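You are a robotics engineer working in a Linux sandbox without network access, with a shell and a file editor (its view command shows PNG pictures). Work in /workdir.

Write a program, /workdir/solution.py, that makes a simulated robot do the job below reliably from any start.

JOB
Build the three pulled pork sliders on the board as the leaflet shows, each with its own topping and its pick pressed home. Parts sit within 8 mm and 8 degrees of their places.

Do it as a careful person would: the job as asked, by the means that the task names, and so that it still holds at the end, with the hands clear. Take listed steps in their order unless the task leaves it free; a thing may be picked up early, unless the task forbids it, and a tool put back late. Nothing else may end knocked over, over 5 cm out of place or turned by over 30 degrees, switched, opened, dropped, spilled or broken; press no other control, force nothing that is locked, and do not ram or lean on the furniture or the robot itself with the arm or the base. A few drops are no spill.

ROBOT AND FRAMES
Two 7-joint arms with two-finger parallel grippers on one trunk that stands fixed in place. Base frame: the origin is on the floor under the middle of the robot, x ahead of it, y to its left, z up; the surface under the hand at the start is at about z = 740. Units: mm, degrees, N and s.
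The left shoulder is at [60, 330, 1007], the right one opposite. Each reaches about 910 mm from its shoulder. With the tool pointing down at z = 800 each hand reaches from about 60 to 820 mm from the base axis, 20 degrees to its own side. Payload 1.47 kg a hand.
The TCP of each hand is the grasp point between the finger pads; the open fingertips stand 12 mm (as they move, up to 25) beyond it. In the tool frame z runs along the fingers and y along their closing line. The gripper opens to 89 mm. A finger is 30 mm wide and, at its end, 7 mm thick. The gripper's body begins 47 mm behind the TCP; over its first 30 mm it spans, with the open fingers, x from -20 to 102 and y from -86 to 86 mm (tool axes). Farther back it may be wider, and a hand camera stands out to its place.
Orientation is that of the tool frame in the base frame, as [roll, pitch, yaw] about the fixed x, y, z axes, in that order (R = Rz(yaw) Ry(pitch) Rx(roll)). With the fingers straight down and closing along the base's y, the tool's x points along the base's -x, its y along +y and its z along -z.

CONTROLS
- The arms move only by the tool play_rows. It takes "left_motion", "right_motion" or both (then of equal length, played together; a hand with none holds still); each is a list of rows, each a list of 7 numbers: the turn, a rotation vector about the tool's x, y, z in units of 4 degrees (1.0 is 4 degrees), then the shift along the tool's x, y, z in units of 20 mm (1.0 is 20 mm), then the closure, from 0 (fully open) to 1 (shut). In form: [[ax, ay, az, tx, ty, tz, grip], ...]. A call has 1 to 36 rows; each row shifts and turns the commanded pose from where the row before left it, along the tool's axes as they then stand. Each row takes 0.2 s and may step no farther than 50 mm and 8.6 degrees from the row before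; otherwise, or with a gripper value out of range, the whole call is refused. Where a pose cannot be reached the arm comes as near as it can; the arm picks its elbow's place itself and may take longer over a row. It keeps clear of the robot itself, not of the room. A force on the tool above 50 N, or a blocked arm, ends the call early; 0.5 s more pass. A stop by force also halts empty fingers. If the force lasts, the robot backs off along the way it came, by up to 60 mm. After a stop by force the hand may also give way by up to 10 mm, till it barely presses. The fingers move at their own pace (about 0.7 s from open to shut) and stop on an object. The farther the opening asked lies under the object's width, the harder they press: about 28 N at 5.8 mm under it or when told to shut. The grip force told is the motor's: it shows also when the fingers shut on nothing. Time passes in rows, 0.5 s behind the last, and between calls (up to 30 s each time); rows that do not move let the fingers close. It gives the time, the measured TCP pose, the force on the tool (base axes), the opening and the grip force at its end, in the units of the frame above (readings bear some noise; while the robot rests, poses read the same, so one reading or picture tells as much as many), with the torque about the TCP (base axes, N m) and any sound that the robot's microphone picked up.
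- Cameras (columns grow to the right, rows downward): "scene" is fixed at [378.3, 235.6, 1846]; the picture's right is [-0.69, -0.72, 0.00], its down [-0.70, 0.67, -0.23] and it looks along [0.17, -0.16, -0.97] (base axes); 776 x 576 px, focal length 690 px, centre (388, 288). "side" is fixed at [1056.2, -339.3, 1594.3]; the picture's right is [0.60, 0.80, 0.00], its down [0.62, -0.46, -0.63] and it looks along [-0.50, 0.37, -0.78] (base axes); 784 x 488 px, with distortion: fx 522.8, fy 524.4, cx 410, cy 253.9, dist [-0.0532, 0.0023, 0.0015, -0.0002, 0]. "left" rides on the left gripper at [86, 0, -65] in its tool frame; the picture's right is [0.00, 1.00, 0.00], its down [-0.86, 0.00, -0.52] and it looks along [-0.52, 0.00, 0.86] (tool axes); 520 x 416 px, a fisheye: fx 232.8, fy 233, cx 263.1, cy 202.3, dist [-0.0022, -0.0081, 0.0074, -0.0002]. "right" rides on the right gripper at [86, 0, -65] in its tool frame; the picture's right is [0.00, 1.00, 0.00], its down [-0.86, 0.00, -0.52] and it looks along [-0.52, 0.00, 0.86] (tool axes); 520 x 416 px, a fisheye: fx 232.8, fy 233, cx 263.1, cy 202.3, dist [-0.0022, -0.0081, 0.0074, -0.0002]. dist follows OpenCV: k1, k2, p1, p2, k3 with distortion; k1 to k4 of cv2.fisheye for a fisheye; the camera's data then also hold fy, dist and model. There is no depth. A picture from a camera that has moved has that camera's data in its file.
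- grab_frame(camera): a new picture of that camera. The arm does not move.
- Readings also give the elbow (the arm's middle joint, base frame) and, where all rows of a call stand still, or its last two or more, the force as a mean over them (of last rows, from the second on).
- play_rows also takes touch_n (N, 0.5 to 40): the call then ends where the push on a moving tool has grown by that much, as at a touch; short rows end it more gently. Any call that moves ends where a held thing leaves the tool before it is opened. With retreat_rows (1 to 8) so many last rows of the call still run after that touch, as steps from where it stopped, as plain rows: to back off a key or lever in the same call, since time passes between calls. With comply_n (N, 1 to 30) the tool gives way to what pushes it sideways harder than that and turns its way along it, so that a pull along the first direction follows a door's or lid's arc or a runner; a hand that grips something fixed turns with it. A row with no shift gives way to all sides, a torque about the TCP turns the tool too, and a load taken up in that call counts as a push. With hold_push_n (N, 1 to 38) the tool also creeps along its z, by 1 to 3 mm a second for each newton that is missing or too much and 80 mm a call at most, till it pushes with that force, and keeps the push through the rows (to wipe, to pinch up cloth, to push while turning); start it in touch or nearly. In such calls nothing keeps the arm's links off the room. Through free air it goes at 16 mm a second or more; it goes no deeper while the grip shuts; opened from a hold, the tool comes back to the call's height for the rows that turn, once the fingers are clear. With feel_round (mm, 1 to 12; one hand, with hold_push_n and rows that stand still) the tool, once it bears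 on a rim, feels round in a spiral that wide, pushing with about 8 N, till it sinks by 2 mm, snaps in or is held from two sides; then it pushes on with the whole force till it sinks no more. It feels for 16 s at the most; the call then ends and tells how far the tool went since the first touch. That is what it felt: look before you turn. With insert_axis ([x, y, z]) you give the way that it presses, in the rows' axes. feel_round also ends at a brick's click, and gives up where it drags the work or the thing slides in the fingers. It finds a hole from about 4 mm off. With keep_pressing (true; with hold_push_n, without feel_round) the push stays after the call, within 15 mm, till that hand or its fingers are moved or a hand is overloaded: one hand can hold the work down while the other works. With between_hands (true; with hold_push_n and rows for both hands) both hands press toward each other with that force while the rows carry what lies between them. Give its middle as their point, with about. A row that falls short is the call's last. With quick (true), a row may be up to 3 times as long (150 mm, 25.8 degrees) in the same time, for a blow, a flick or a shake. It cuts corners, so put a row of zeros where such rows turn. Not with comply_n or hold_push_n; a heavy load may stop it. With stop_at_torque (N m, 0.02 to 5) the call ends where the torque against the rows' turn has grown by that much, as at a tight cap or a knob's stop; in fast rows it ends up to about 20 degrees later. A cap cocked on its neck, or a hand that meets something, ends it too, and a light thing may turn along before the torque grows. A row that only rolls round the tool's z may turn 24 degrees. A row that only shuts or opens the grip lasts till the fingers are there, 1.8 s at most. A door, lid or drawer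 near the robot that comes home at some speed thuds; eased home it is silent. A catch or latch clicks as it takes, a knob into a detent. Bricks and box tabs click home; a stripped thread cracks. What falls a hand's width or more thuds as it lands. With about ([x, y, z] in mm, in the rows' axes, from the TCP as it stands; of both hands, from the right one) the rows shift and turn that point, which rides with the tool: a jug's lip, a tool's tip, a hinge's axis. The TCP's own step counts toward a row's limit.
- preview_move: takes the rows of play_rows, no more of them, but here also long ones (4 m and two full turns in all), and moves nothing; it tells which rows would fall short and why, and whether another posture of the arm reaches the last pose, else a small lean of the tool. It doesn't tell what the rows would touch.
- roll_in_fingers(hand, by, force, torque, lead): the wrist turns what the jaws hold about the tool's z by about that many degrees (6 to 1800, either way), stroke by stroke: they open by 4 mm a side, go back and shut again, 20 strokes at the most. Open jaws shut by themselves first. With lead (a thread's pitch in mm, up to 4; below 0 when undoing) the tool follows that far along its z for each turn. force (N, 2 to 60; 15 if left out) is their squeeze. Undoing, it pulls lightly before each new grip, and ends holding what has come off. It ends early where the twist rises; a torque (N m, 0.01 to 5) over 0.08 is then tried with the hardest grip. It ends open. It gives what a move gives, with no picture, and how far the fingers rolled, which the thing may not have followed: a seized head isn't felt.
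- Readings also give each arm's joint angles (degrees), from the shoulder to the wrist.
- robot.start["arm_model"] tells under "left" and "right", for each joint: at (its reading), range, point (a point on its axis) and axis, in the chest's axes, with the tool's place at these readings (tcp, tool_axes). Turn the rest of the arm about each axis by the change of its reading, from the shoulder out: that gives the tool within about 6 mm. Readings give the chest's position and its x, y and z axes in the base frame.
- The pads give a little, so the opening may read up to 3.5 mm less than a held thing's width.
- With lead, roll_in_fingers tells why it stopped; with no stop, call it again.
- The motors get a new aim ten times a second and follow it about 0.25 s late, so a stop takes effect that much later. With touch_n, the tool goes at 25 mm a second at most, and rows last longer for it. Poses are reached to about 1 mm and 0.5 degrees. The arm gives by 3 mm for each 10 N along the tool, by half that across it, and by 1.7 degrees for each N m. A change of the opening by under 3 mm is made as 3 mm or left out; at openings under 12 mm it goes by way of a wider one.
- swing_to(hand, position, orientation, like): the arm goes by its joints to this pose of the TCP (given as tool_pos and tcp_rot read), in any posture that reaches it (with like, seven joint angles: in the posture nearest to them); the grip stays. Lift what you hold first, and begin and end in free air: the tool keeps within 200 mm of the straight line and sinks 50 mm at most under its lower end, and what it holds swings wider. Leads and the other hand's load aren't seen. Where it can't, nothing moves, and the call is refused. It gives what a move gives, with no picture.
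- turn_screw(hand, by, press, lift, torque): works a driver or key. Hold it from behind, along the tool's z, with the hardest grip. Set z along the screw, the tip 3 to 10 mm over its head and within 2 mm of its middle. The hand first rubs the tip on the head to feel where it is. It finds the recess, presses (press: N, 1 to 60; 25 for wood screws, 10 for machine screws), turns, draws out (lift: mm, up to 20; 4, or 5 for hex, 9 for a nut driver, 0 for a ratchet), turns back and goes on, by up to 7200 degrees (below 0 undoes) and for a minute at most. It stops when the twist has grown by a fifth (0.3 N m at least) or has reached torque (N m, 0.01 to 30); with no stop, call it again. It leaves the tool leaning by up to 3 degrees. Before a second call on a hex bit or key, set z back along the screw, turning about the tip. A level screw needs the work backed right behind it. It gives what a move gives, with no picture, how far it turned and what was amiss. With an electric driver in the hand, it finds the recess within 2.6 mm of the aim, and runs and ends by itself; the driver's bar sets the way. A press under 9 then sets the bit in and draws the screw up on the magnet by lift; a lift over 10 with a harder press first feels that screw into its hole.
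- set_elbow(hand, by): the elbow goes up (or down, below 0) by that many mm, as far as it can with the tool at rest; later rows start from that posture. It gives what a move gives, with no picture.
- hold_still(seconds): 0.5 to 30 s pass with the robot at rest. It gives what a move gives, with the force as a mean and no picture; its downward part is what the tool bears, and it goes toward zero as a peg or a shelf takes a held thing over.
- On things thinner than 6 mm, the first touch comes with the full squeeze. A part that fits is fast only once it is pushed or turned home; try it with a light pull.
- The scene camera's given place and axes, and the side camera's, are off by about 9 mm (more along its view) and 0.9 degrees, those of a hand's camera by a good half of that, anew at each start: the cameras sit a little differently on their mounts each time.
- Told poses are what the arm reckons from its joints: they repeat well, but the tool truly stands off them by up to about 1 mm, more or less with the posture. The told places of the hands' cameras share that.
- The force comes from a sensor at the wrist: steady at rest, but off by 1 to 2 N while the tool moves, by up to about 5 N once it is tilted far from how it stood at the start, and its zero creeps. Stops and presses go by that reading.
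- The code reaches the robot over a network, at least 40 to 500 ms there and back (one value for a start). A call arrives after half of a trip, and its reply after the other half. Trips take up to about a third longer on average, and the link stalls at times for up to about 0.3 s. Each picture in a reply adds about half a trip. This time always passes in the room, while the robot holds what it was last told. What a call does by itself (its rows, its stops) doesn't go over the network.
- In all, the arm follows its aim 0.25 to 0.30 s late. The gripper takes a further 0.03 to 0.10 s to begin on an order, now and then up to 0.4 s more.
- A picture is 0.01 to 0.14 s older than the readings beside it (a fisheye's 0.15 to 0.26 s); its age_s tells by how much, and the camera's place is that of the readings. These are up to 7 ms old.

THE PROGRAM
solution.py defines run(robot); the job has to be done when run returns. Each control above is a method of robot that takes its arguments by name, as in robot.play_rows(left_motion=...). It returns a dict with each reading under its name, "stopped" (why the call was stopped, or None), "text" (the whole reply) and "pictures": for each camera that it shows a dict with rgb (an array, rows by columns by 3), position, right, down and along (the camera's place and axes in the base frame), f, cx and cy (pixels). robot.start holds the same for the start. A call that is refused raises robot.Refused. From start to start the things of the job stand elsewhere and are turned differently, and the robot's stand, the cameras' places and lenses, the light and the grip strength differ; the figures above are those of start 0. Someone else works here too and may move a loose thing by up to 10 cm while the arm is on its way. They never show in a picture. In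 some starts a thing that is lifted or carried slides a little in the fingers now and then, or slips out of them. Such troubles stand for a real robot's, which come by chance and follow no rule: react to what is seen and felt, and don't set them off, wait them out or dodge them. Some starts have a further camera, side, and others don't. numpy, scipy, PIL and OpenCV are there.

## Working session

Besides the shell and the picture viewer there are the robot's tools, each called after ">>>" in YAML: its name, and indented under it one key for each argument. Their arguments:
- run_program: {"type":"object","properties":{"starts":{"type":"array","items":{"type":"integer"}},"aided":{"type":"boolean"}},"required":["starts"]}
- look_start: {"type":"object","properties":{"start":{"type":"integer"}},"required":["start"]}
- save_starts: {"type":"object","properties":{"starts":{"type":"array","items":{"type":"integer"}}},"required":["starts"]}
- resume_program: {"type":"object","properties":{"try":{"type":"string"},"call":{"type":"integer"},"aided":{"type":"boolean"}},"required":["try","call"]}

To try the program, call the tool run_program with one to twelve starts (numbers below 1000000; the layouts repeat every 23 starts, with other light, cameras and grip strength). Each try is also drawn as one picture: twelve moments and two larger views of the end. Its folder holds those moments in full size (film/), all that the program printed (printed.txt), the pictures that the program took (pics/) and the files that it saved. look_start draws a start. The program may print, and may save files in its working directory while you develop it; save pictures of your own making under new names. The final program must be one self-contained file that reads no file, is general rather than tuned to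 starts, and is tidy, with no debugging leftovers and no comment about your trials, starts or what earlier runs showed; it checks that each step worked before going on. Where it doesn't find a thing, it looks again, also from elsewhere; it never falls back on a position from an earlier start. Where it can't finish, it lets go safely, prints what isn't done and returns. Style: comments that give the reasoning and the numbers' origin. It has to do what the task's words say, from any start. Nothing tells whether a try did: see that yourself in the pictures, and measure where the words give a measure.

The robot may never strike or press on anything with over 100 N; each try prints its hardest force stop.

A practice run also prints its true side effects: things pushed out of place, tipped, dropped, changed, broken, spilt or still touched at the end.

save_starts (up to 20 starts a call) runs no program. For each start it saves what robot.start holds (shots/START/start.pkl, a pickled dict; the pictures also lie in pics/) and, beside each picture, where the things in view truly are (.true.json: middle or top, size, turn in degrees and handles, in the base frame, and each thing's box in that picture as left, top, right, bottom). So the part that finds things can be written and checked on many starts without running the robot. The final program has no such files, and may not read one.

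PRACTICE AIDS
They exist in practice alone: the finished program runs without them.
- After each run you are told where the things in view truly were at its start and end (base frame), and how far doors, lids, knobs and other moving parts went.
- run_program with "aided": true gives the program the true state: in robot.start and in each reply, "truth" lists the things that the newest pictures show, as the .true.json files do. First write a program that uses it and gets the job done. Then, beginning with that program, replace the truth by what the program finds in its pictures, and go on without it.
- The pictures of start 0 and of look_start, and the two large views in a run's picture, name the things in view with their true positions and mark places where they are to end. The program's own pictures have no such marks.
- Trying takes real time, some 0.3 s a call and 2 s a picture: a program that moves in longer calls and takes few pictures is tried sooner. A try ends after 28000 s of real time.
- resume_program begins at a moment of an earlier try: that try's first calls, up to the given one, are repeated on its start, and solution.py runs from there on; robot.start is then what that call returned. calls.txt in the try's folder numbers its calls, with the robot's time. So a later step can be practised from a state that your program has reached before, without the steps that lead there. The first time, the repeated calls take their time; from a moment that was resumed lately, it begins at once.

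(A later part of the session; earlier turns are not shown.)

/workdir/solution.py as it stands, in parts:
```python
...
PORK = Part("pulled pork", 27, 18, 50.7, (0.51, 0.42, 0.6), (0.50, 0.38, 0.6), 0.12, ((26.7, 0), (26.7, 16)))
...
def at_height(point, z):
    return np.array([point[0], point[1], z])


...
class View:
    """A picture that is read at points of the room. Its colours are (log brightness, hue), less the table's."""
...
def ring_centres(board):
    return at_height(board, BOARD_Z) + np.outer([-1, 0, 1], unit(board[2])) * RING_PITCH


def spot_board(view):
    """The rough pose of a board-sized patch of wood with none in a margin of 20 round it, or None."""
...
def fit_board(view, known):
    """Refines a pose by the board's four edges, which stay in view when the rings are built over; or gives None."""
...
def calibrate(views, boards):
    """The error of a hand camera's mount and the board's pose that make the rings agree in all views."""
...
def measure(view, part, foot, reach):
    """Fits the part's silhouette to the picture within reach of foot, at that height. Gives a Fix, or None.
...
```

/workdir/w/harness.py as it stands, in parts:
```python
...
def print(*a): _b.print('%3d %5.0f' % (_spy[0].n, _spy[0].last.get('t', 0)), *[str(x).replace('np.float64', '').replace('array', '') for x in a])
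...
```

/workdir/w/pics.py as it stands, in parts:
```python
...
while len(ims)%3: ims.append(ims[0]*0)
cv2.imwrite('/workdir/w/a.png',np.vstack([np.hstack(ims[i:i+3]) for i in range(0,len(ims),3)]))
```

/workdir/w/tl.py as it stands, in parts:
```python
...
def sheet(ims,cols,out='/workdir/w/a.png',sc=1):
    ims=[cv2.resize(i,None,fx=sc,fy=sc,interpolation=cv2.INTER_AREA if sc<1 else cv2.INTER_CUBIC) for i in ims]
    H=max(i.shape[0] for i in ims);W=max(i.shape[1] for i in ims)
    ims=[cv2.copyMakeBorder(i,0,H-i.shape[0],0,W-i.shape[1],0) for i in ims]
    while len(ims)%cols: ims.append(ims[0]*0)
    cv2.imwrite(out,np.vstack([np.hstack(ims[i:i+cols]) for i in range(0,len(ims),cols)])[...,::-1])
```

>>> run_program:
  starts: [312,313,314,315,316,317,318,319,320,321,322,330]

```text
start 312: the program ran to its end; ended at 521 s after 318 calls; force stops 0; side effects: none; picture: runs/071_start312/film.png
truly, at the start (base frame, mm): slider board middle [517.0, 80.0, 749.0], turned -162.0 degrees; bun bottom middle [512.0, 433.0, 752.0], turned -97.0 degrees; pulled pork portion middle [702.0, -231.0, 753.0], turned -69.0 degrees; coleslaw portion middle [527.0, -232.0, 749.0], turned -86.0 degrees; bun top middle [605.0, 421.0, 757.0], turned -97.0 degrees; bun bottom middle [501.0, 348.0, 752.0], turned -97.0 degrees; pulled pork portion middle [732.0, -311.0, 753.0], turned -69.0 degrees; pickle slice middle [533.0, -310.0, 749.0], turned -86.0 degrees; bun top middle [594.0, 337.0, 757.0], turned -97.0 degrees; bun bottom middle [490.0, 264.0, 752.0], turned -97.0 degrees; pulled pork portion middle [763.0, -390.0, 753.0], turned -69.0 degrees; onion slice middle [522.0, -154.0, 749.0], turned -86.0 degrees; bun top middle [584.0, 252.0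, 757.0], turned -97.0 degrees; yellow pick middle [784.0, 140.0, 777.0], turned -59.0 degrees; green pick middle [808.0, 102.0, 777.0], turned -59.0 degrees; purple pick middle [761.0, 179.0, 777.0], turned -59.0 degrees
truly, at the end (base frame, mm): slider board middle [517.0, 80.0, 749.0], turned -162.0 degrees; bun bottom middle [431.0, 54.0, 766.0], turned -147.0 degrees; pulled pork portion middle [601.0, 106.0, 783.0], turned -39.0 degrees; coleslaw portion middle [602.0, 106.0, 797.0], turned -59.0 degrees; bun top middle [432.0, 53.0, 815.0], turned -142.0 degrees; bun bottom middle [516.0, 80.0, 766.0], turned -128.0 degrees; pulled pork portion middle [517.0, 78.0, 783.0], turned -29.0 degrees; pickle slice middle [517.0, 79.0, 797.0], turned 28.0 degrees; bun top middle [517.0, 79.0, 815.0], turned -128.0 degrees; bun bottom middle [600.0, 107.0, 766.0], turned -111.0 degrees; pulled pork portion middle [431.0, 52.0, 783.0], turned -19.0 degrees; onion slice middle [431.0, 53.0, 797.0], turned -62.0 degrees; bun top middle [602.0, 108.0, 815.0], turned -111.0 degrees; yellow pick middle [602.0, 108.0, 838.0], turned -67.0 degrees; green pick middle [517.0, 79.0, 838.0], turned -70.0 degrees; purple pick middle [432.0, 53.0, 838.0], turned -83.0 degrees
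The three sliders are built.

start 313: the program ran to its end; ended at 591 s after 320 calls; force stops 0; side effects: none; picture: runs/071_start313/film.png
truly, at the start (base frame, mm): slider board middle [539.0, 40.0, 749.0], turned 20.0 degrees; bun bottom middle [663.0, 427.0, 752.0], turned -110.0 degrees; pulled pork portion middle [681.0, -236.0, 753.0], turned -79.0 degrees; coleslaw portion middle [520.0, -246.0, 749.0], turned -101.0 degrees; bun top middle [751.0, 395.0, 757.0], turned -110.0 degrees; bun bottom middle [634.0, 347.0, 752.0], turned -110.0 degrees; pulled pork portion middle [696.0, -320.0, 753.0], turned -79.0 degrees; pickle slice middle [506.0, -323.0, 749.0], turned -101.0 degrees; bun top middle [722.0, 315.0, 757.0], turned -110.0 degrees; bun bottom middle [605.0, 268.0, 752.0], turned -110.0 degrees; pulled pork portion middle [712.0, -404.0, 753.0], turned -79.0 degrees; onion slice middle [535.0, -169.0, 749.0], turned -101.0 degrees; bun top middle [694.0, 236.0, 757.0], turned -110.0 degrees; yellow pick middle [754.0, 54.0, 777.0], turned -85.0 degrees; green pick middle [758.0, 9.0, 777.0], turned -85.0 degrees; purple pick middle [750.0, 98.0, 777.0], turned -85.0 degrees
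truly, at the end (base frame, mm): slider board middle [539.0, 40.0, 749.0], turned 20.0 degrees; bun bottom middle [455.0, 10.0, 766.0], turned -157.0 degrees; pulled pork portion middle [621.0, 71.0, 783.0], turned -52.0 degrees; coleslaw portion middle [622.0, 70.0, 797.0], turned -75.0 degrees; bun top middle [457.0, 7.0, 815.0], turned -154.0 degrees; bun bottom middle [538.0, 40.0, 766.0], turned -144.0 degrees; pulled pork portion middle [539.0, 40.0, 783.0], turned -42.0 degrees; pickle slice middle [539.0, 41.0, 796.0], turned -64.0 degrees; bun top middle [540.0, 39.0, 815.0], turned -139.0 degrees; bun bottom middle [622.0, 70.0, 766.0], turned -128.0 degrees; pulled pork portion middle [456.0, 10.0, 783.0], turned -38.0 degrees; onion slice middle [457.0, 9.0, 797.0], turned -79.0 degrees; bun top middle [623.0, 71.0, 815.0], turned -126.0 degrees; yellow pick middle [623.0, 71.0, 838.0], turned -71.0 degrees; green pick middle [540.0, 39.0, 837.0], turned -92.0 degrees; purple pick middle [457.0, 7.0, 838.0], turned -105.0 degrees
The three sliders are built.

start 314: the program ran to its end; ended at 674 s after 331 calls; force stops 0; side effects: none; picture: runs/071_start314/film.png
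truly, at the start (base frame, mm): slider board middle [498.0, 22.0, 749.0], turned 37.0 degrees; bun bottom middle [575.0, 430.0, 752.0], turned -92.0 degrees; pulled pork portion middle [708.0, -202.0, 753.0], turned -85.0 degrees; coleslaw portion middle [525.0, -267.0, 749.0], turned -75.0 degrees; bun top middle [669.0, 427.0, 757.0], turned -92.0 degrees; bun bottom middle [572.0, 345.0, 752.0], turned -92.0 degrees; pulled pork portion middle [715.0, -286.0, 753.0], turned -85.0 degrees; pickle slice middle [545.0, -343.0, 749.0], turned -75.0 degrees; bun top middle [666.0, 342.0, 757.0], turned -92.0 degrees; bun bottom middle [569.0, 260.0, 752.0], turned -92.0 degrees; pulled pork portion middle [723.0, -371.0, 753.0], turned -85.0 degrees; onion slice middle [505.0, -192.0, 749.0], turned -75.0 degrees; bun top middle [663.0, 257.0, 757.0], turned -92.0 degrees; yellow pick middle [730.0, 40.0, 777.0], turned -99.0 degrees; green pick middle [723.0, -5.0, 777.0], turned -99.0 degrees; purple pick middle [736.0, 84.0, 777.0], turned -99.0 degrees
truly, at the end (base frame, mm): slider board middle [498.0, 22.0, 749.0], turned 37.0 degrees; bun bottom middle [424.0, -31.0, 766.0], turned -137.0 degrees; pulled pork portion middle [569.0, 74.0, 783.0], turned -59.0 degrees; coleslaw portion middle [569.0, 75.0, 797.0], turned -45.0 degrees; bun top middle [427.0, -32.0, 815.0], turned -146.0 degrees; bun bottom middle [494.0, 20.0, 766.0], turned -130.0 degrees; pulled pork portion middle [497.0, 21.0, 783.0], turned -49.0 degrees; pickle slice middle [497.0, 23.0, 796.0], turned -35.0 degrees; bun top middle [498.0, 22.0, 815.0], turned -129.0 degrees; bun bottom middle [568.0, 76.0, 766.0], turned -110.0 degrees; pulled pork portion middle [426.0, -30.0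, 783.0], turned -41.0 degrees; onion slice middle [427.0, -30.0, 797.0], turned -53.0 degrees; bun top middle [570.0, 73.0, 815.0], turned -110.0 degrees; yellow pick middle [570.0, 73.0, 838.0], turned -102.0 degrees; green pick middle [498.0, 22.0, 837.0], turned -86.0 degrees; purple pick middle [427.0, -32.0, 838.0], turned -123.0 degrees
The three sliders are built.

start 315: the program ran to its end; ended at 491 s after 315 calls; force stops 0; side effects: none; picture: runs/071_start315/film.png
truly, at the start (base frame, mm): slider board middle [525.0, 123.0, 749.0], turned -162.0 degrees; bun bottom middle [675.0, 537.0, 752.0], turned -89.0 degrees; pulled pork portion middle [697.0, -117.0, 753.0], turned -82.0 degrees; coleslaw portion middle [524.0, -126.0, 749.0], turned -102.0 degrees; bun top middle [769.0, 539.0, 757.0], turned -89.0 degrees; bun bottom middle [677.0, 453.0, 752.0], turned -89.0 degrees; pulled pork portion middle [708.0, -202.0, 753.0], turned -82.0 degrees; pickle slice middle [508.0, -202.0, 749.0], turned -102.0 degrees; bun top middle [771.0, 455.0, 757.0], turned -89.0 degrees; bun bottom middle [679.0, 368.0, 752.0], turned -89.0 degrees; pulled pork portion middle [720.0, -286.0, 753.0], turned -82.0 degrees; onion slice middle [541.0, -49.0, 749.0], turned -102.0 degrees; bun top middle [772.0, 370.0, 757.0], turned -89.0 degrees; yellow pick middle [765.0, 139.0, 777.0], turned -122.0 degrees; green pick middle [741.0, 101.0, 777.0], turned -122.0 degrees; purple pick middle [789.0, 177.0, 777.0], turned -122.0 degrees
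truly, at the end (base frame, mm): slider board middle [525.0, 123.0, 749.0], turned -162.0 degrees; bun bottom middle [439.0, 96.0, 766.0], turned -139.0 degrees; pulled pork portion middle [610.0, 151.0, 783.0], turned -60.0 degrees; coleslaw portion middle [610.0, 151.0, 797.0], turned -85.0 degrees; bun top middle [441.0, 93.0, 815.0], turned -136.0 degrees; bun bottom middle [524.0, 123.0, 766.0], turned -123.0 degrees; pulled pork portion middle [525.0, 122.0, 783.0], turned -50.0 degrees; pickle slice middle [526.0, 122.0, 797.0], turned -74.0 degrees; bun top middle [528.0, 123.0, 815.0], turned -124.0 degrees; bun bottom middle [610.0, 150.0, 766.0], turned -110.0 degrees; pulled pork portion middle [441.0, 93.0, 783.0], turned -37.0 degrees; onion slice middle [441.0, 94.0, 797.0], turned -85.0 degrees; bun top middle [611.0, 152.0, 815.0], turned -111.0 degrees; yellow pick middle [611.0, 152.0, 838.0], turned -125.0 degrees; green pick middle [528.0, 123.0, 838.0], turned -127.0 degrees; purple pick middle [441.0, 93.0, 838.0], turned -143.0 degrees
The three sliders are built.

start 316: the program ran to its end; ended at 504 s after 323 calls; force stops 0; side effects: none; picture: runs/071_start316/film.png
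truly, at the start (base frame, mm): slider board middle [519.0, 100.0, 749.0], turned 68.0 degrees; bun bottom middle [670.0, 530.0, 752.0], turned -107.0 degrees; pulled pork portion middle [767.0, -88.0, 753.0], turned -101.0 degrees; coleslaw portion middle [558.0, -207.0, 749.0], turned -81.0 degrees; bun top middle [760.0, 502.0, 757.0], turned -107.0 degrees; bun bottom middle [645.0, 449.0, 752.0], turned -107.0 degrees; pulled pork portion middle [751.0, -171.0, 753.0], turned -101.0 degrees; pickle slice middle [570.0, -284.0, 749.0], turned -81.0 degrees; bun top middle [734.0, 421.0, 757.0], turned -107.0 degrees; bun bottom middle [620.0, 368.0, 752.0], turned -107.0 degrees; pulled pork portion middle [735.0, -255.0, 753.0], turned -101.0 degrees; onion slice middle [545.0, -130.0, 749.0], turned -81.0 degrees; bun top middle [709.0, 340.0, 757.0], turned -107.0 degrees; yellow pick middle [742.0, 154.0, 777.0], turned -74.0 degrees; green pick middle [754.0, 111.0, 777.0], turned -74.0 degrees; purple pick middle [729.0, 197.0, 777.0], turned -74.0 degrees
truly, at the end (base frame, mm): slider board middle [520.0, 100.0, 749.0], turned 68.0 degrees; bun bottom middle [484.0, 21.0, 766.0], turned -162.0 degrees; pulled pork portion middle [553.0, 184.0, 783.0], turned -74.0 degrees; coleslaw portion middle [553.0, 183.0, 797.0], turned -48.0 degrees; bun top middle [487.0, 19.0, 815.0], turned -159.0 degrees; bun bottom middle [518.0, 102.0, 766.0], turned -145.0 degrees; pulled pork portion middle [520.0, 99.0, 783.0], turned -71.0 degrees; pickle slice middle [520.0, 100.0, 796.0], turned -118.0 degrees; bun top middle [521.0, 102.0, 815.0], turned -142.0 degrees; bun bottom middle [553.0, 183.0, 766.0], turned -128.0 degrees; pulled pork portion middle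 [486.0, 18.0, 783.0], turned -67.0 degrees; onion slice middle [485.0, 18.0, 797.0], turned -63.0 degrees; bun top middle [555.0, 184.0, 815.0], turned -141.0 degrees; yellow pick middle [555.0, 184.0, 838.0], turned -76.0 degrees; green pick middle [521.0, 102.0, 837.0], turned -83.0 degrees; purple pick middle [487.0, 19.0, 838.0], turned -98.0 degrees
The three sliders are built.

start 317: the program ran to its end; ended at 637 s after 330 calls; force stops 0; side effects: none; picture: runs/071_start317/film.png
truly, at the start (base frame, mm): slider board middle [555.0, 63.0, 749.0], turned -148.0 degrees; bun bottom middle [623.0, 463.0, 752.0], turned -75.0 degrees; pulled pork portion middle [741.0, -175.0, 753.0], turned -89.0 degrees; coleslaw portion middle [586.0, -252.0, 749.0], turned -95.0 degrees; bun top middle [714.0, 487.0, 757.0], turned -75.0 degrees; bun bottom middle [645.0, 381.0, 752.0], turned -75.0 degrees; pulled pork portion middle [743.0, -259.0, 753.0], turned -89.0 degrees; pickle slice middle [579.0, -330.0, 749.0], turned -95.0 degrees; bun top middle [736.0, 405.0, 757.0], turned -75.0 degrees; bun bottom middle [667.0, 299.0, 752.0], turned -75.0 degrees; pulled pork portion middle [745.0, -344.0, 753.0], turned -89.0 degrees; onion slice middle [592.0, -174.0, 749.0], turned -95.0 degrees; bun top middle [758.0, 323.0, 757.0], turned -75.0 degrees; yellow pick middle [756.0, 18.0, 777.0], turned -84.0 degrees; green pick middle [761.0, -27.0, 777.0], turned -84.0 degrees; purple pick middle [751.0, 63.0, 777.0], turned -84.0 degrees
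truly, at the end (base frame, mm): slider board middle [555.0, 63.0, 749.0], turned -148.0 degrees; bun bottom middle [479.0, 14.0, 766.0], turned -125.0 degrees; pulled pork portion middle [632.0, 107.0, 783.0], turned -64.0 degrees; coleslaw portion middle [633.0, 108.0, 797.0], turned -66.0 degrees; bun top middle [480.0, 14.0, 815.0], turned -125.0 degrees; bun bottom middle [554.0, 62.0, 766.0], turned -108.0 degrees; pulled pork portion middle [556.0, 61.0, 783.0], turned -56.0 degrees; pickle slice middle [555.0, 63.0, 796.0], turned -26.0 degrees; bun top middle [557.0, 61.0, 815.0], turned -108.0 degrees; bun bottom middle [629.0, 108.0, 766.0], turned -79.0 degrees; pulled pork portion middle [481.0, 15.0, 783.0], turned -48.0 degrees; onion slice middle [481.0, 15.0, 797.0], turned -73.0 degrees; bun top middle [631.0, 107.0, 815.0], turned -79.0 degrees; yellow pick middle [631.0, 107.0, 838.0], turned -81.0 degrees; green pick middle [557.0, 61.0, 837.0], turned -69.0 degrees; purple pick middle [480.0, 14.0, 838.0], turned -99.0 degrees
The three sliders are built.

start 318: the program ran to its end; ended at 810 s after 464 calls; force stops 0; side effects: none; picture: runs/071_start318/film.png
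truly, at the start (base frame, mm): slider board middle [585.0, 60.0, 749.0], turned 125.0 degrees; bun bottom middle [650.0, 473.0, 752.0], turned -82.0 degrees; pulled pork portion middle [735.0, -184.0, 753.0], turned -92.0 degrees; coleslaw portion middle [576.0, -262.0, 749.0], turned -97.0 degrees; bun top middle [743.0, 487.0, 757.0], turned -82.0 degrees; bun bottom middle [662.0, 389.0, 752.0], turned -82.0 degrees; pulled pork portion middle [733.0, -269.0, 753.0], turned -92.0 degrees; pickle slice middle [566.0, -339.0, 749.0], turned -97.0 degrees; bun top middle [755.0, 403.0, 757.0], turned -82.0 degrees; bun bottom middle [675.0, 305.0, 752.0], turned -82.0 degrees; pulled pork portion middle [730.0, -354.0, 753.0], turned -92.0 degrees; onion slice middle [586.0, -185.0, 749.0], turned -97.0 degrees; bun top middle [768.0, 319.0, 757.0], turned -82.0 degrees; yellow pick middle [771.0, 19.0, 777.0], turned -93.0 degrees; green pick middle [769.0, -26.0, 777.0], turned -93.0 degrees; purple pick middle [774.0, 64.0, 777.0], turned -93.0 degrees
truly, at the end (base frame, mm): slider board middle [585.0, 60.0, 749.0], turned 125.0 degrees; bun bottom middle [532.0, 133.0, 766.0], turned -118.0 degrees; pulled pork portion middle [635.0, -12.0, 783.0], turned -75.0 degrees; coleslaw portion middle [534.0, 133.0, 797.0], turned -64.0 degrees; bun top middle [534.0, 134.0, 815.0], turned -118.0 degrees; bun bottom middle [589.0, 60.0, 766.0], turned -115.0 degrees; pulled pork portion middle [585.0, 60.0, 783.0], turned -65.0 degrees; pickle slice middle [585.0, 60.0, 796.0], turned -59.0 degrees; bun top middle [586.0, 61.0, 814.0], turned -115.0 degrees; bun bottom middle [637.0, -15.0, 766.0], turned -130.0 degrees; pulled pork portion middle [533.0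, 132.0, 783.0], turned -45.0 degrees; onion slice middle [636.0, -11.0, 797.0], turned -50.0 degrees; bun top middle [637.0, -13.0, 815.0], turned -110.0 degrees; yellow pick middle [534.0, 134.0, 838.0], turned -92.0 degrees; green pick middle [586.0, 61.0, 837.0], turned -80.0 degrees; purple pick middle [637.0, -13.0, 838.0], turned -104.0 degrees
Setback: the pulled pork of slider 2 is not in its place.
Setback: the onion slipped out of the fingers.
Setback: the coleslaw slipped out of the fingers.
The three sliders are built.

start 319: the program ran to its end; ended at 564 s after 327 calls; force stops 0; side effects: none; picture: runs/071_start319/film.png
truly, at the start (base frame, mm): slider board middle [516.0, 60.0, 749.0], turned 21.0 degrees; bun bottom middle [620.0, 483.0, 752.0], turned -117.0 degrees; pulled pork portion middle [766.0, -170.0, 753.0], turned -94.0 degrees; coleslaw portion middle [547.0, -228.0, 749.0], turned -85.0 degrees; bun top middle [703.0, 440.0, 757.0], turned -117.0 degrees; bun bottom middle [581.0, 407.0, 752.0], turned -117.0 degrees; pulled pork portion middle [761.0, -255.0, 753.0], turned -94.0 degrees; pickle slice middle [554.0, -305.0, 749.0], turned -85.0 degrees; bun top middle [665.0, 364.0, 757.0], turned -117.0 degrees; bun bottom middle [542.0, 331.0, 752.0], turned -117.0 degrees; pulled pork portion middle [755.0, -340.0, 753.0], turned -94.0 degrees; onion slice middle [541.0, -150.0, 749.0], turned -85.0 degrees; bun top middle [626.0, 289.0, 757.0], turned -117.0 degrees; yellow pick middle [735.0, 71.0, 777.0], turned -92.0 degrees; green pick middle [733.0, 26.0, 777.0], turned -92.0 degrees; purple pick middle [737.0, 116.0, 777.0], turned -92.0 degrees
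truly, at the end (base frame, mm): slider board middle [516.0, 60.0, 749.0], turned 21.0 degrees; bun bottom middle [432.0, 29.0, 766.0], turned -172.0 degrees; pulled pork portion middle [598.0, 91.0, 783.0], turned -67.0 degrees; coleslaw portion middle [599.0, 92.0, 797.0], turned -59.0 degrees; bun top middle [433.0, 26.0, 815.0], turned -164.0 degrees; bun bottom middle [514.0, 58.0, 766.0], turned -156.0 degrees; pulled pork portion middle [515.0, 59.0, 783.0], turned -61.0 degrees; pickle slice middle [517.0, 60.0, 796.0], turned -47.0 degrees; bun top middle [517.0, 58.0, 814.0], turned -152.0 degrees; bun bottom middle [597.0, 90.0, 766.0], turned -141.0 degrees; pulled pork portion middle [433.0, 28.0, 783.0], turned -50.0 degrees; onion slice middle [434.0, 27.0, 797.0], turned -61.0 degrees; bun top middle [600.0, 90.0, 815.0], turned -137.0 degrees; yellow pick middle [600.0, 90.0, 838.0], turned -95.0 degrees; green pick middle [517.0, 58.0, 837.0], turned -98.0 degrees; purple pick middle [433.0, 26.0, 838.0], turned -114.0 degrees
The three sliders are built.

start 320: the program ran to its end; ended at 539 s after 322 calls; force stops 0; side effects: none; picture: runs/071_start320/film.png
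truly, at the start (base frame, mm): slider board middle [499.0, 119.0, 749.0], turned -23.0 degrees; bun bottom middle [565.0, 509.0, 752.0], turned -114.0 degrees; pulled pork portion middle [715.0, -70.0, 753.0], turned -85.0 degrees; coleslaw portion middle [537.0, -194.0, 749.0], turned -69.0 degrees; bun top middle [651.0, 470.0, 757.0], turned -114.0 degrees; bun bottom middle [530.0, 431.0, 752.0], turned -114.0 degrees; pulled pork portion middle [723.0, -154.0, 753.0], turned -85.0 degrees; pickle slice middle [565.0, -267.0, 749.0], turned -69.0 degrees; bun top middle [616.0, 393.0, 757.0], turned -114.0 degrees; bun bottom middle [496.0, 354.0, 752.0], turned -114.0 degrees; pulled pork portion middle [731.0, -239.0, 753.0], turned -85.0 degrees; onion slice middle [509.0, -121.0, 749.0], turned -69.0 degrees; bun top middle [581.0, 315.0, 757.0], turned -114.0 degrees; yellow pick middle [771.0, 79.0, 777.0], turned -79.0 degrees; green pick middle [779.0, 35.0, 777.0], turned -79.0 degrees; purple pick middle [762.0, 123.0, 777.0], turned -79.0 degrees
truly, at the end (base frame, mm): slider board middle [499.0, 119.0, 749.0], turned -23.0 degrees; bun bottom middle [417.0, 154.0, 766.0], turned -161.0 degrees; pulled pork portion middle [580.0, 84.0, 783.0], turned -67.0 degrees; coleslaw portion middle [417.0, 151.0, 797.0], turned -31.0 degrees; bun top middle [420.0, 151.0, 815.0], turned -153.0 degrees; bun bottom middle [499.0, 119.0, 766.0], turned -155.0 degrees; pulled pork portion middle [498.0, 117.0, 783.0], turned -56.0 degrees; pickle slice middle [499.0, 118.0, 796.0], turned -105.0 degrees; bun top middle [501.0, 119.0, 815.0], turned -149.0 degrees; bun bottom middle [582.0, 84.0, 766.0], turned -142.0 degrees; pulled pork portion middle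 [415.0, 154.0, 783.0], turned -40.0 degrees; onion slice middle [580.0, 85.0, 797.0], turned -55.0 degrees; bun top middle [581.0, 84.0, 815.0], turned -137.0 degrees; yellow pick middle [420.0, 151.0, 838.0], turned -86.0 degrees; green pick middle [501.0, 119.0, 837.0], turned -83.0 degrees; purple pick middle [581.0, 84.0, 838.0], turned -88.0 degrees
The three sliders are built.

start 321: the program ran to its end; ended at 704 s after 393 calls; force stops 0; side effects: none; picture: runs/071_start321/film.png
truly, at the start (base frame, mm): slider board middle [472.0, -18.0, 749.0], turned 179.0 degrees; bun bottom middle [561.0, 379.0, 752.0], turned -105.0 degrees; pulled pork portion middle [749.0, -273.0, 753.0], turned -93.0 degrees; coleslaw portion middle [586.0, -259.0, 749.0], turned -97.0 degrees; bun top middle [651.0, 354.0, 757.0], turned -105.0 degrees; bun bottom middle [538.0, 297.0, 752.0], turned -105.0 degrees; pulled pork portion middle [744.0, -358.0, 753.0], turned -93.0 degrees; pickle slice middle [576.0, -337.0, 749.0], turned -97.0 degrees; bun top middle [629.0, 272.0, 757.0], turned -105.0 degrees; bun bottom middle [515.0, 215.0, 752.0], turned -105.0 degrees; pulled pork portion middle [740.0, -443.0, 753.0], turned -93.0 degrees; onion slice middle [596.0, -182.0, 749.0], turned -97.0 degrees; bun top middle [606.0, 190.0, 757.0], turned -105.0 degrees; yellow pick middle [688.0, 39.0, 777.0], turned -103.0 degrees; green pick middle [678.0, -5.0, 777.0], turned -103.0 degrees; purple pick middle [698.0, 83.0, 777.0], turned -103.0 degrees
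truly, at the end (base frame, mm): slider board middle [472.0, -18.0, 749.0], turned 179.0 degrees; bun bottom middle [384.0, -16.0, 766.0], turned -158.0 degrees; pulled pork portion middle [560.0, -19.0, 783.0], turned -66.0 degrees; coleslaw portion middle [561.0, -20.0, 797.0], turned -73.0 degrees; bun top middle [383.0, -18.0, 815.0], turned -170.0 degrees; bun bottom middle [470.0, -14.0, 766.0], turned -141.0 degrees; pulled pork portion middle [471.0, -15.0, 783.0], turned -55.0 degrees; pickle slice middle [473.0, -18.0, 796.0], turned -135.0 degrees; bun top middle [473.0, -19.0, 815.0], turned -141.0 degrees; bun bottom middle [561.0, -19.0, 766.0], turned -126.0 degrees; pulled pork portion middle [383.0, -17.0, 783.0], turned -47.0 degrees; onion slice middle [385.0, -19.0, 797.0], turned -69.0 degrees; bun top middle [563.0, -19.0, 815.0], turned -95.0 degrees; yellow pick middle [563.0, -19.0, 838.0], turned -113.0 degrees; green pick middle [473.0, -19.0, 837.0], turned -94.0 degrees; purple pick middle [383.0, -18.0, 838.0], turned -129.0 degrees
Setback: the pickle slipped out of the fingers.
The three sliders are built.

start 322: the program ran to its end; ended at 529 s after 318 calls; force stops 0; side effects: none; picture: runs/071_start322/film.png
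truly, at the start (base frame, mm): slider board middle [504.0, 106.0, 749.0], turned -109.0 degrees; bun bottom middle [579.0, 522.0, 752.0], turned -75.0 degrees; pulled pork portion middle [728.0, -112.0, 753.0], turned -86.0 degrees; coleslaw portion middle [569.0, -245.0, 749.0], turned -76.0 degrees; bun top middle [670.0, 546.0, 757.0], turned -75.0 degrees; bun bottom middle [601.0, 440.0, 752.0], turned -75.0 degrees; pulled pork portion middle [735.0, -197.0, 753.0], turned -86.0 degrees; pickle slice middle [588.0, -321.0, 749.0], turned -76.0 degrees; bun top middle [692.0, 464.0, 757.0], turned -75.0 degrees; bun bottom middle [623.0, 358.0, 752.0], turned -75.0 degrees; pulled pork portion middle [742.0, -282.0, 753.0], turned -86.0 degrees; onion slice middle [549.0, -169.0, 749.0], turned -76.0 degrees; bun top middle [714.0, 382.0, 757.0], turned -75.0 degrees; yellow pick middle [681.0, 136.0, 777.0], turned -123.0 degrees; green pick middle [657.0, 98.0, 777.0], turned -123.0 degrees; purple pick middle [706.0, 173.0, 777.0], turned -123.0 degrees
truly, at the end (base frame, mm): slider board middle [504.0, 106.0, 749.0], turned -109.0 degrees; bun bottom middle [475.0, 21.0, 766.0], turned -101.0 degrees; pulled pork portion middle [532.0, 189.0, 783.0], turned -56.0 degrees; coleslaw portion middle [534.0, 188.0, 797.0], turned -38.0 degrees; bun top middle [476.0, 19.0, 815.0], turned -132.0 degrees; bun bottom middle [504.0, 105.0, 766.0], turned -113.0 degrees; pulled pork portion middle [504.0, 105.0, 783.0], turned -53.0 degrees; pickle slice middle [505.0, 104.0, 797.0], turned -32.0 degrees; bun top middle [507.0, 102.0, 815.0], turned -114.0 degrees; bun bottom middle [531.0, 188.0, 766.0], turned -80.0 degrees; pulled pork portion middle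 [474.0, 22.0, 783.0], turned -49.0 degrees; onion slice middle [476.0, 20.0, 797.0], turned -54.0 degrees; bun top middle [534.0, 186.0, 815.0], turned -81.0 degrees; yellow pick middle [534.0, 186.0, 838.0], turned -123.0 degrees; green pick middle [507.0, 102.0, 838.0], turned -129.0 degrees; purple pick middle [476.0, 19.0, 838.0], turned -146.0 degrees
The three sliders are built.

start 330: the program ran to its end; ended at 520 s after 329 calls; force stops 0; side effects: none; picture: runs/071_start330/film.png
truly, at the start (base frame, mm): slider board middle [505.0, 75.0, 749.0], turned 31.0 degrees; bun bottom middle [540.0, 455.0, 752.0], turned -74.0 degrees; pulled pork portion middle [662.0, -144.0, 753.0], turned -81.0 degrees; coleslaw portion middle [447.0, -207.0, 749.0], turned -61.0 degrees; bun top middle [631.0, 481.0, 757.0], turned -74.0 degrees; bun bottom middle [564.0, 374.0, 752.0], turned -74.0 degrees; pulled pork portion middle [674.0, -228.0, 753.0], turned -81.0 degrees; pickle slice middle [486.0, -275.0, 749.0], turned -61.0 degrees; bun top middle [654.0, 399.0, 757.0], turned -74.0 degrees; bun bottom middle [587.0, 292.0, 752.0], turned -74.0 degrees; pulled pork portion middle [687.0, -312.0, 753.0], turned -81.0 degrees; onion slice middle [409.0, -140.0, 749.0], turned -61.0 degrees; bun top middle [677.0, 318.0, 757.0], turned -74.0 degrees; yellow pick middle [733.0, 9.0, 777.0], turned -124.0 degrees; green pick middle [708.0, -28.0, 777.0], turned -124.0 degrees; purple pick middle [758.0, 47.0, 777.0], turned -124.0 degrees
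truly, at the end (base frame, mm): slider board middle [505.0, 75.0, 749.0], turned 31.0 degrees; bun bottom middle [427.0, 29.0, 766.0], turned -99.0 degrees; pulled pork portion middle [580.0, 122.0, 783.0], turned -61.0 degrees; coleslaw portion middle [581.0, 121.0, 797.0], turned -37.0 degrees; bun top middle [432.0, 30.0, 815.0], turned -123.0 degrees; bun bottom middle [504.0, 77.0, 766.0], turned -93.0 degrees; pulled pork portion middle [504.0, 74.0, 783.0], turned -49.0 degrees; pickle slice middle [503.0, 76.0, 796.0], turned 49.0 degrees; bun top middle [505.0, 77.0, 814.0], turned -109.0 degrees; bun bottom middle [581.0, 122.0, 766.0], turned -77.0 degrees; pulled pork portion middle [429.0, 29.0, 783.0], turned -38.0 degrees; onion slice middle [430.0, 29.0, 797.0], turned -45.0 degrees; bun top middle [583.0, 122.0, 815.0], turned -79.0 degrees; yellow pick middle [583.0, 122.0, 838.0], turned -120.0 degrees; green pick middle [505.0, 77.0, 837.0], turned -106.0 degrees; purple pick middle [432.0, 30.0, 838.0], turned -140.0 degrees
The three sliders are built.
```

```bash
cd /workdir && cat > w/sheet.py <<'EOF'
# usage: sheet.py RUN_startN first last -> w/a.png, small crops of all hand pictures in that range
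import sys,glob,re,cv2,numpy as np
F=sorted(glob.glob(f'/workdir/runs/{sys.argv[1]}/pics/*.png'),key=lambda f:int(re.search(r'(\d+)_\w+.png',f)[1]))
ims=[]
for f in F:
    n=int(re.search(r'(\d+)_\w+.png',f)[1])
    if int(sys.argv[2])<=n<=int(sys.argv[3]) and 'scene' not in f:
        im=cv2.resize(cv2.imread(f)[90:330,140:380],(160,160),interpolation=cv2.INTER_AREA); cv2.putText(im,str(n),(2,12),0,0.45,(0,0,255),1); ims.append(im)
while len(ims)%8: ims.append(ims[0]*0)
cv2.imwrite('/workdir/w/a.png',np.vstack([np.hstack(ims[i:i+8]) for i in range(0,len(ims),8)]))
EOF
python3 w/sheet.py 071_start318 105 330
```

```text
(no output)
```

View /workdir/w/a.png

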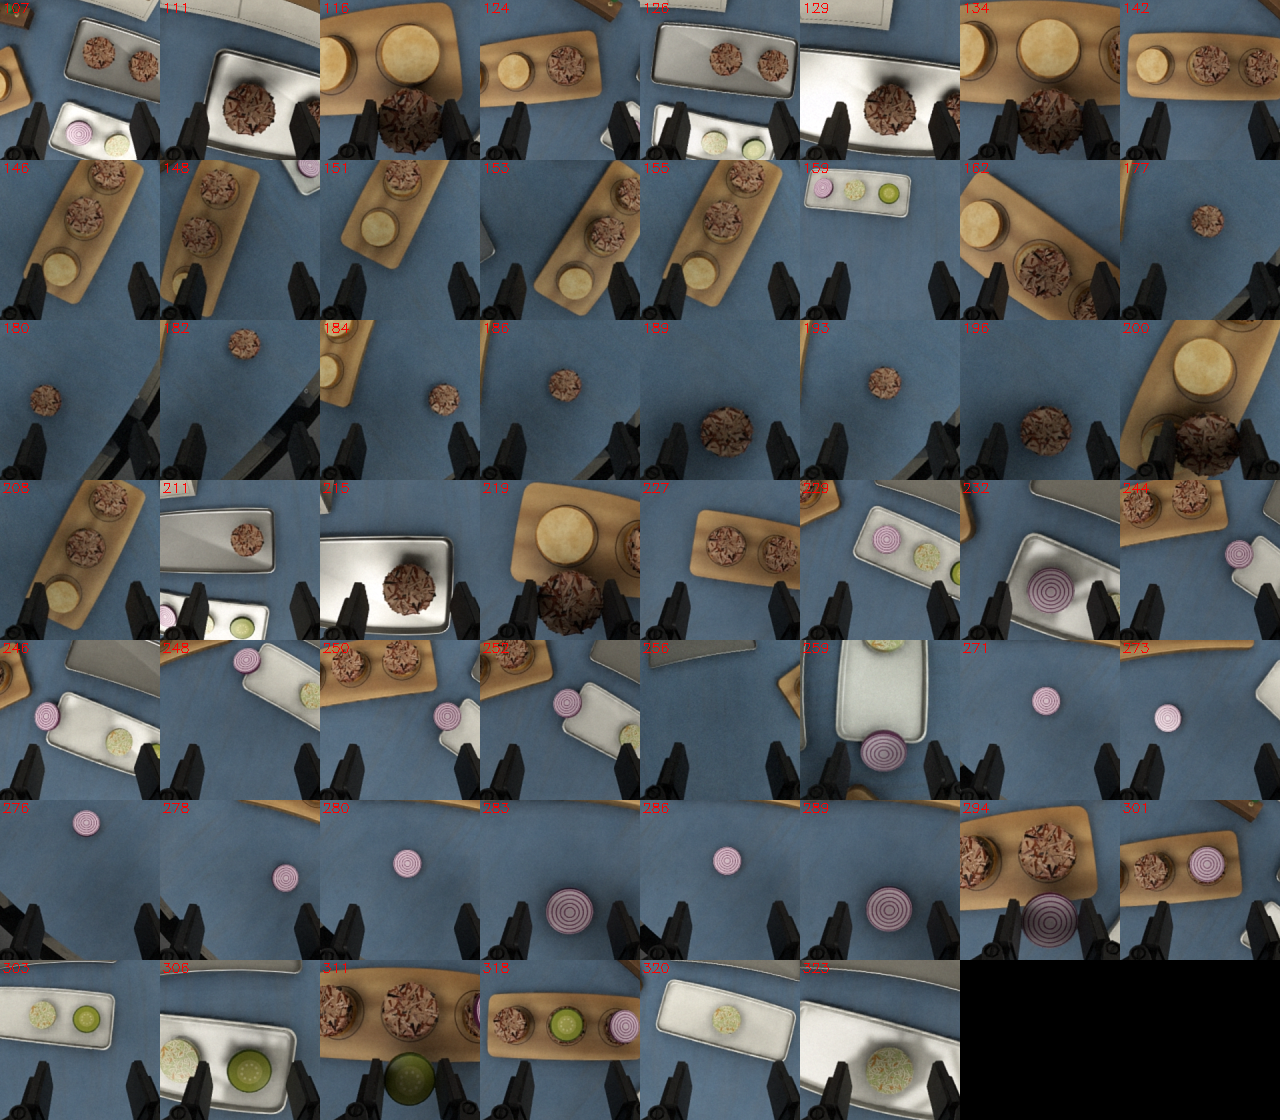

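```bash
cd /workdir && sed -n 134,142p runs/071_start318/calls.txt | awk '{printf "%s:%s:%s ", $1,$2,substr($4,1,4)}'; cat > w/m1.py <<'EOF'
import sys,glob,json,re,cv2,numpy as np
sys.path.insert(0,'/workdir/w'); from sol import *
run=sys.argv[1]
def load(f):
    j=json.load(open(f)); j['rgb']=cv2.imread(f[:-4]+'png')[...,::-1]; return j
F=sorted(glob.glob(f'/workdir/runs/{run}/pics/*.json'),key=lambda f:int(re.search(r'(\d+)_\w+.json',f)[1]))
F=[f for f in F if '/000_' not in f]
board=spot_board(View(load([f for f in F if 'scene' in f][0])))-[0,0,180]; mounts={}
for side in ('right','left'):
    V=[View(load(f)) for f in F if side in f.split('/')[-1]][:6]
    board=fit_board(V[0],board); mounts[side],board=calibrate(V[1:],[fit_board(v,board) for v in V[1:]])
for n in (142,146,148,153,155,162):
    f=[f for f in F if f'/{n:03d}_' in f][0]; v=View(load(f),mounts[f.split('_')[-1][:-5]]); b=fit_board(v,board)
    if b is None: print(n,'no board'); continue
    site=at_height(ring_centres(b)[1],774); fix=measure(v,PORK,site,10)
    print(n,b.round(1),fix and ((fix.foot-site).round(1),round(fix.swell,1),round(fix.support,2)))
EOF
python3 w/m1.py 071_start318; printf 'def run(robot):\n    pass\n' > solution.py
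```

```text
134:239.0:grab 135:242.3:play 136:243.6:play 137:245.0:play 138:248.3:play 139:251.1:play 140:254.1:play 141:255.5:play 142:257.4:play Traceback (most recent call last):
  File "/workdir/w/m1.py", line 11, in <module>
    board=fit_board(V[0],board); mounts[side],board=calibrate(V[1:],[fit_board(v,board) for v in V[1:]])
                                                                     ~~~~~~~~~^^^^^^^^^
  File "/workdir/w/sol.py", line 232, in fit_board
    normal, along = unit(board[2] + turn), unit(board[2] + turn + 90)
                         ~~~~~^^^
TypeError: 'NoneType' object is not subscriptable
```

>>> resume_program:
  try: "071_start318"
  call: 139

```text
start 318: the program ran to its end; ended at 251 s after 0 calls; force stops 0; side effects: ws pork1 is still touched; picture: runs/072_start318/film.png
truly, at the start (base frame, mm): slider board middle [585.0, 60.0, 749.0], turned 125.0 degrees; bun bottom middle [650.0, 473.0, 752.0], turned -82.0 degrees; pulled pork portion middle [735.0, -184.0, 753.0], turned -92.0 degrees; coleslaw portion middle [576.0, -262.0, 749.0], turned -97.0 degrees; bun top middle [743.0, 487.0, 757.0], turned -82.0 degrees; bun bottom middle [662.0, 389.0, 752.0], turned -82.0 degrees; pulled pork portion middle [733.0, -269.0, 753.0], turned -92.0 degrees; pickle slice middle [566.0, -339.0, 749.0], turned -97.0 degrees; bun top middle [755.0, 403.0, 757.0], turned -82.0 degrees; bun bottom middle [675.0, 305.0, 752.0], turned -82.0 degrees; pulled pork portion middle [730.0, -354.0, 753.0], turned -92.0 degrees; onion slice middle [586.0, -185.0, 749.0], turned -97.0 degrees; bun top middle [768.0, 319.0, 757.0], turned -82.0 degrees; yellow pick middle [771.0, 19.0, 777.0], turned -93.0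 degrees; green pick middle [769.0, -26.0, 777.0], turned -93.0 degrees; purple pick middle [774.0, 64.0, 777.0], turned -93.0 degrees
truly, at the end (base frame, mm): slider board middle [585.0, 60.0, 749.0], turned 125.0 degrees; bun bottom middle [532.0, 133.0, 766.0], turned -118.0 degrees; pulled pork portion middle [635.0, -12.0, 783.0], turned -75.0 degrees; coleslaw portion middle [576.0, -262.0, 749.0], turned -97.0 degrees; bun top middle [743.0, 487.0, 757.0], turned -82.0 degrees; bun bottom middle [589.0, 60.0, 766.0], turned -115.0 degrees; pulled pork portion middle [361.0, 4.0, 793.0], turned -82.0 degrees; pickle slice middle [566.0, -339.0, 749.0], turned -97.0 degrees; bun top middle [755.0, 403.0, 757.0], turned -82.0 degrees; bun bottom middle [637.0, -15.0, 766.0], turned -130.0 degrees; pulled pork portion middle [730.0, -354.0, 753.0], turned -92.0 degrees; onion slice middle [586.0, -185.0, 749.0], turned -97.0 degrees; bun top middle [768.0, 319.0, 757.0], turned -82.0 degrees; yellow pick middle [771.0, 19.0, 777.0], turned -93.0 degrees; green pick middle [769.0, -26.0, 777.0], turned -93.0 degrees; purple pick middle [774.0, 64.0, 777.0], turned -93.0 degrees
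```

```bash
cd /workdir && cp w/final_v2.py solution.py
```

```text
(no output)
```

```bash
cd /workdir && paste <(grep grab runs/071_start318/calls.txt | awk '{print $1}') <(ls runs/071_start318/pics/*.png | xargs -n1 basename | grep -v '^000' | sort -n) | sed -n 1,45p | tr '\t\n' ': '; sed -i 's/^board=spot_board.*$/board=np.array([585,60,-55.]); mounts={}/' w/m1.py; python3 w/m1.py 071_start318
```

```text
5:006_scene.png 7:009_right.png 9:011_right.png 11:014_right.png 13:016_right.png 15:018_right.png 17:021_right.png 22:027_left.png 24:030_left.png 26:032_left.png 28:034_left.png 30:037_left.png 32:039_left.png 36:045_left.png 39:048_left.png 44:055_left.png 51:063_left.png 53:066_left.png 56:069_left.png 61:076_left.png 68:084_left.png 70:087_left.png 73:090_left.png 77:095_left.png 84:104_left.png 87:107_right.png 90:111_right.png 94:116_right.png 101:124_right.png 103:126_right.png 106:129_right.png 110:134_right.png 117:142_right.png 120:146_left.png 122:148_left.png 124:151_left.png 126:153_left.png 128:155_left.png 131:159_right.png 134:162_right.png 147:177_left.png 149:180_left.png 151:182_left.png 153:184_left.png 155:186_left.png   calibrated 720 [0.36, 0.61] [-6.18, -1.25, -3.42, 0.37, 0.15, -0.08, 583.59, 60.53, -54.5]
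  calibrated 704 [0.18, 0.59] [-3.13, -3.31, -3.82, 0.03, 0.3, -0.88, 587.15, 59.88, -54.61]
142 [583.1  60.3 -54.6] (array([ 5.3, -3.2,  0. ]), np.float64(-0.0), np.float64(0.81))
146 [587.   60.1 -54.6] (array([ 5.2, -3.2,  0. ]), np.float64(0.3), np.float64(0.77))
148 [586.3  59.3 -54.7] (array([ 6.1, -3.6,  0. ]), np.float64(-1.1), np.float64(0.71))
153 [587.7  60.4 -54.7] (array([ 4.8, -4.7,  0. ]), np.float64(-0.8), np.float64(0.83))
155 [587.   59.9 -54.6] (array([ 6.2, -3.3,  0. ]), np.float64(-0.4), np.float64(0.65))
162 [583.7  60.4 -54.6] (array([ 5.2, -4.1,  0. ]), np.float64(0.2), np.float64(0.85))
```

```bash
cd /workdir && sed -n 106,117p runs/071_start318/calls.txt | awk '{printf "%s:%s:%s ", $1,$2,substr($4,1,4)}'; cat > solution.py <<'EOF'
def run(robot):
    s = robot.start
    print(s["right_tool_pos"], s["right_tcp_rot"], s["right_wrist_force"], s["stopped"])
    r = robot.grab_frame(camera="right")
    print([(t["name"], t["centre"], t["tilt"]) for t in r["truth"] if abs(t["centre"][0] - 570) < 70 and abs(t["centre"][1] - 40) < 60])
EOF
```

```text
106:181.9:grab 107:185.3:play 108:186.6:play 109:191.0:play 110:191.2:grab 111:193.0:play 112:194.2:play 113:196.1:play 114:197.5:play 115:199.0:play 116:200.4:play 117:200.6:grab 
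```

>>> resume_program:
  try: "071_start318"
  call: 110
  aided: true

```text
start 318: the program ran to its end; ended at 192 s after 1 calls; force stops 0; side effects: ws pork1 is still touched; picture: runs/073_start318/film.png
truly, at the start (base frame, mm): slider board middle [585.0, 60.0, 749.0], turned 125.0 degrees; bun bottom middle [650.0, 473.0, 752.0], turned -82.0 degrees; pulled pork portion middle [735.0, -184.0, 753.0], turned -92.0 degrees; coleslaw portion middle [576.0, -262.0, 749.0], turned -97.0 degrees; bun top middle [743.0, 487.0, 757.0], turned -82.0 degrees; bun bottom middle [662.0, 389.0, 752.0], turned -82.0 degrees; pulled pork portion middle [733.0, -269.0, 753.0], turned -92.0 degrees; pickle slice middle [566.0, -339.0, 749.0], turned -97.0 degrees; bun top middle [755.0, 403.0, 757.0], turned -82.0 degrees; bun bottom middle [675.0, 305.0, 752.0], turned -82.0 degrees; pulled pork portion middle [730.0, -354.0, 753.0], turned -92.0 degrees; onion slice middle [586.0, -185.0, 749.0], turned -97.0 degrees; bun top middle [768.0, 319.0, 757.0], turned -82.0 degrees; yellow pick middle [771.0, 19.0, 777.0], turned -93.0 degrees; green pick middle [769.0, -26.0, 777.0], turned -93.0 degrees; purple pick middle [774.0, 64.0, 777.0], turned -93.0 degrees
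truly, at the end (base frame, mm): slider board middle [585.0, 60.0, 749.0], turned 125.0 degrees; bun bottom middle [532.0, 133.0, 766.0], turned -118.0 degrees; pulled pork portion middle [635.0, -12.0, 783.0], turned -75.0 degrees; coleslaw portion middle [576.0, -262.0, 749.0], turned -97.0 degrees; bun top middle [743.0, 487.0, 757.0], turned -82.0 degrees; bun bottom middle [586.0, 60.0, 766.0], turned -114.0 degrees; pulled pork portion middle [534.0, 22.0, 794.0], turned -60.0 degrees; pickle slice middle [566.0, -339.0, 749.0], turned -97.0 degrees; bun top middle [755.0, 403.0, 757.0], turned -82.0 degrees; bun bottom middle [637.0, -15.0, 766.0], turned -130.0 degrees; pulled pork portion middle [730.0, -354.0, 753.0], turned -92.0 degrees; onion slice middle [586.0, -185.0, 749.0], turned -97.0 degrees; bun top middle [768.0, 319.0, 757.0], turned -82.0 degrees; yellow pick middle [771.0, 19.0, 777.0], turned -93.0 degrees; green pick middle [769.0, -26.0, 777.0], turned -93.0 degrees; purple pick middle [774.0, 64.0, 777.0], turned -93.0 degrees
[531.7, 20.7, 814.4] [179.6, -29.9, 37.0] [-0.1, 0.2, -0.8] None
[('slider board', [585.0, 60.0, 749.0], 0), ('pulled pork portion', [635.0, -12.0, 783.0], 0), ('bun bottom', [586.0, 60.0, 766.0], 0), ('pulled pork portion', [534.0, 22.0, 794.0], 0), ('bun bottom', [637.0, -15.0, 766.0], 0)]
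```

>>> resume_program:
  try: "071_start318"
  call: 113
  aided: true

```text
start 318: the program ran to its end; ended at 197 s after 1 calls; force stops 0; side effects: ws pork1 is still touched; picture: runs/074_start318/film.png
truly, at the start (base frame, mm): slider board middle [585.0, 60.0, 749.0], turned 125.0 degrees; bun bottom middle [650.0, 473.0, 752.0], turned -82.0 degrees; pulled pork portion middle [735.0, -184.0, 753.0], turned -92.0 degrees; coleslaw portion middle [576.0, -262.0, 749.0], turned -97.0 degrees; bun top middle [743.0, 487.0, 757.0], turned -82.0 degrees; bun bottom middle [662.0, 389.0, 752.0], turned -82.0 degrees; pulled pork portion middle [733.0, -269.0, 753.0], turned -92.0 degrees; pickle slice middle [566.0, -339.0, 749.0], turned -97.0 degrees; bun top middle [755.0, 403.0, 757.0], turned -82.0 degrees; bun bottom middle [675.0, 305.0, 752.0], turned -82.0 degrees; pulled pork portion middle [730.0, -354.0, 753.0], turned -92.0 degrees; onion slice middle [586.0, -185.0, 749.0], turned -97.0 degrees; bun top middle [768.0, 319.0, 757.0], turned -82.0 degrees; yellow pick middle [771.0, 19.0, 777.0], turned -93.0 degrees; green pick middle [769.0, -26.0, 777.0], turned -93.0 degrees; purple pick middle [774.0, 64.0, 777.0], turned -93.0 degrees
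truly, at the end (base frame, mm): slider board middle [585.0, 60.0, 749.0], turned 125.0 degrees; bun bottom middle [532.0, 133.0, 766.0], turned -118.0 degrees; pulled pork portion middle [635.0, -12.0, 783.0], turned -75.0 degrees; coleslaw portion middle [576.0, -262.0, 749.0], turned -97.0 degrees; bun top middle [743.0, 487.0, 757.0], turned -82.0 degrees; bun bottom middle [586.0, 60.0, 766.0], turned -114.0 degrees; pulled pork portion middle [585.0, 60.0, 785.0], turned -60.0 degrees; pickle slice middle [566.0, -339.0, 749.0], turned -97.0 degrees; bun top middle [755.0, 403.0, 757.0], turned -82.0 degrees; bun bottom middle [637.0, -15.0, 766.0], turned -130.0 degrees; pulled pork portion middle [730.0, -354.0, 753.0], turned -92.0 degrees; onion slice middle [586.0, -185.0, 749.0], turned -97.0 degrees; bun top middle [768.0, 319.0, 757.0], turned -82.0 degrees; yellow pick middle [771.0, 19.0, 777.0], turned -93.0 degrees; green pick middle [769.0, -26.0, 777.0], turned -93.0 degrees; purple pick middle [774.0, 64.0, 777.0], turned -93.0 degrees
[582.8, 58.5, 805.0] [-179.8, -29.7, 36.7] [0.1, 0.2, -0.9] None
[('slider board', [585.0, 60.0, 749.0], 0), ('pulled pork portion', [635.0, -12.0, 783.0], 0), ('bun bottom', [586.0, 60.0, 766.0], 0), ('pulled pork portion', [585.0, 60.0, 785.0], 1), ('bun bottom', [637.0, -15.0, 766.0], 0)]
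```

```bash
cd /workdir && cp w/final_v2.py solution.py
```

```text
(no output)
```

```bash
cd /workdir && cat > solution.py <<'EOF'
def run(robot):
    s = robot.start
    print(s["right_tool_pos"], s["right_tcp_rot"], s["right_wrist_force"], s["right_finger_gap"], s["right_joint angles"], s["stopped"])
    r = robot.grab_frame(camera="right")
    print([(t["name"], t["centre"], t["tilt"]) for t in r["truth"] if abs(t["centre"][0] - 570) < 50 and abs(t["centre"][1] - 40) < 40])
EOF
```

```text
(no output)
```

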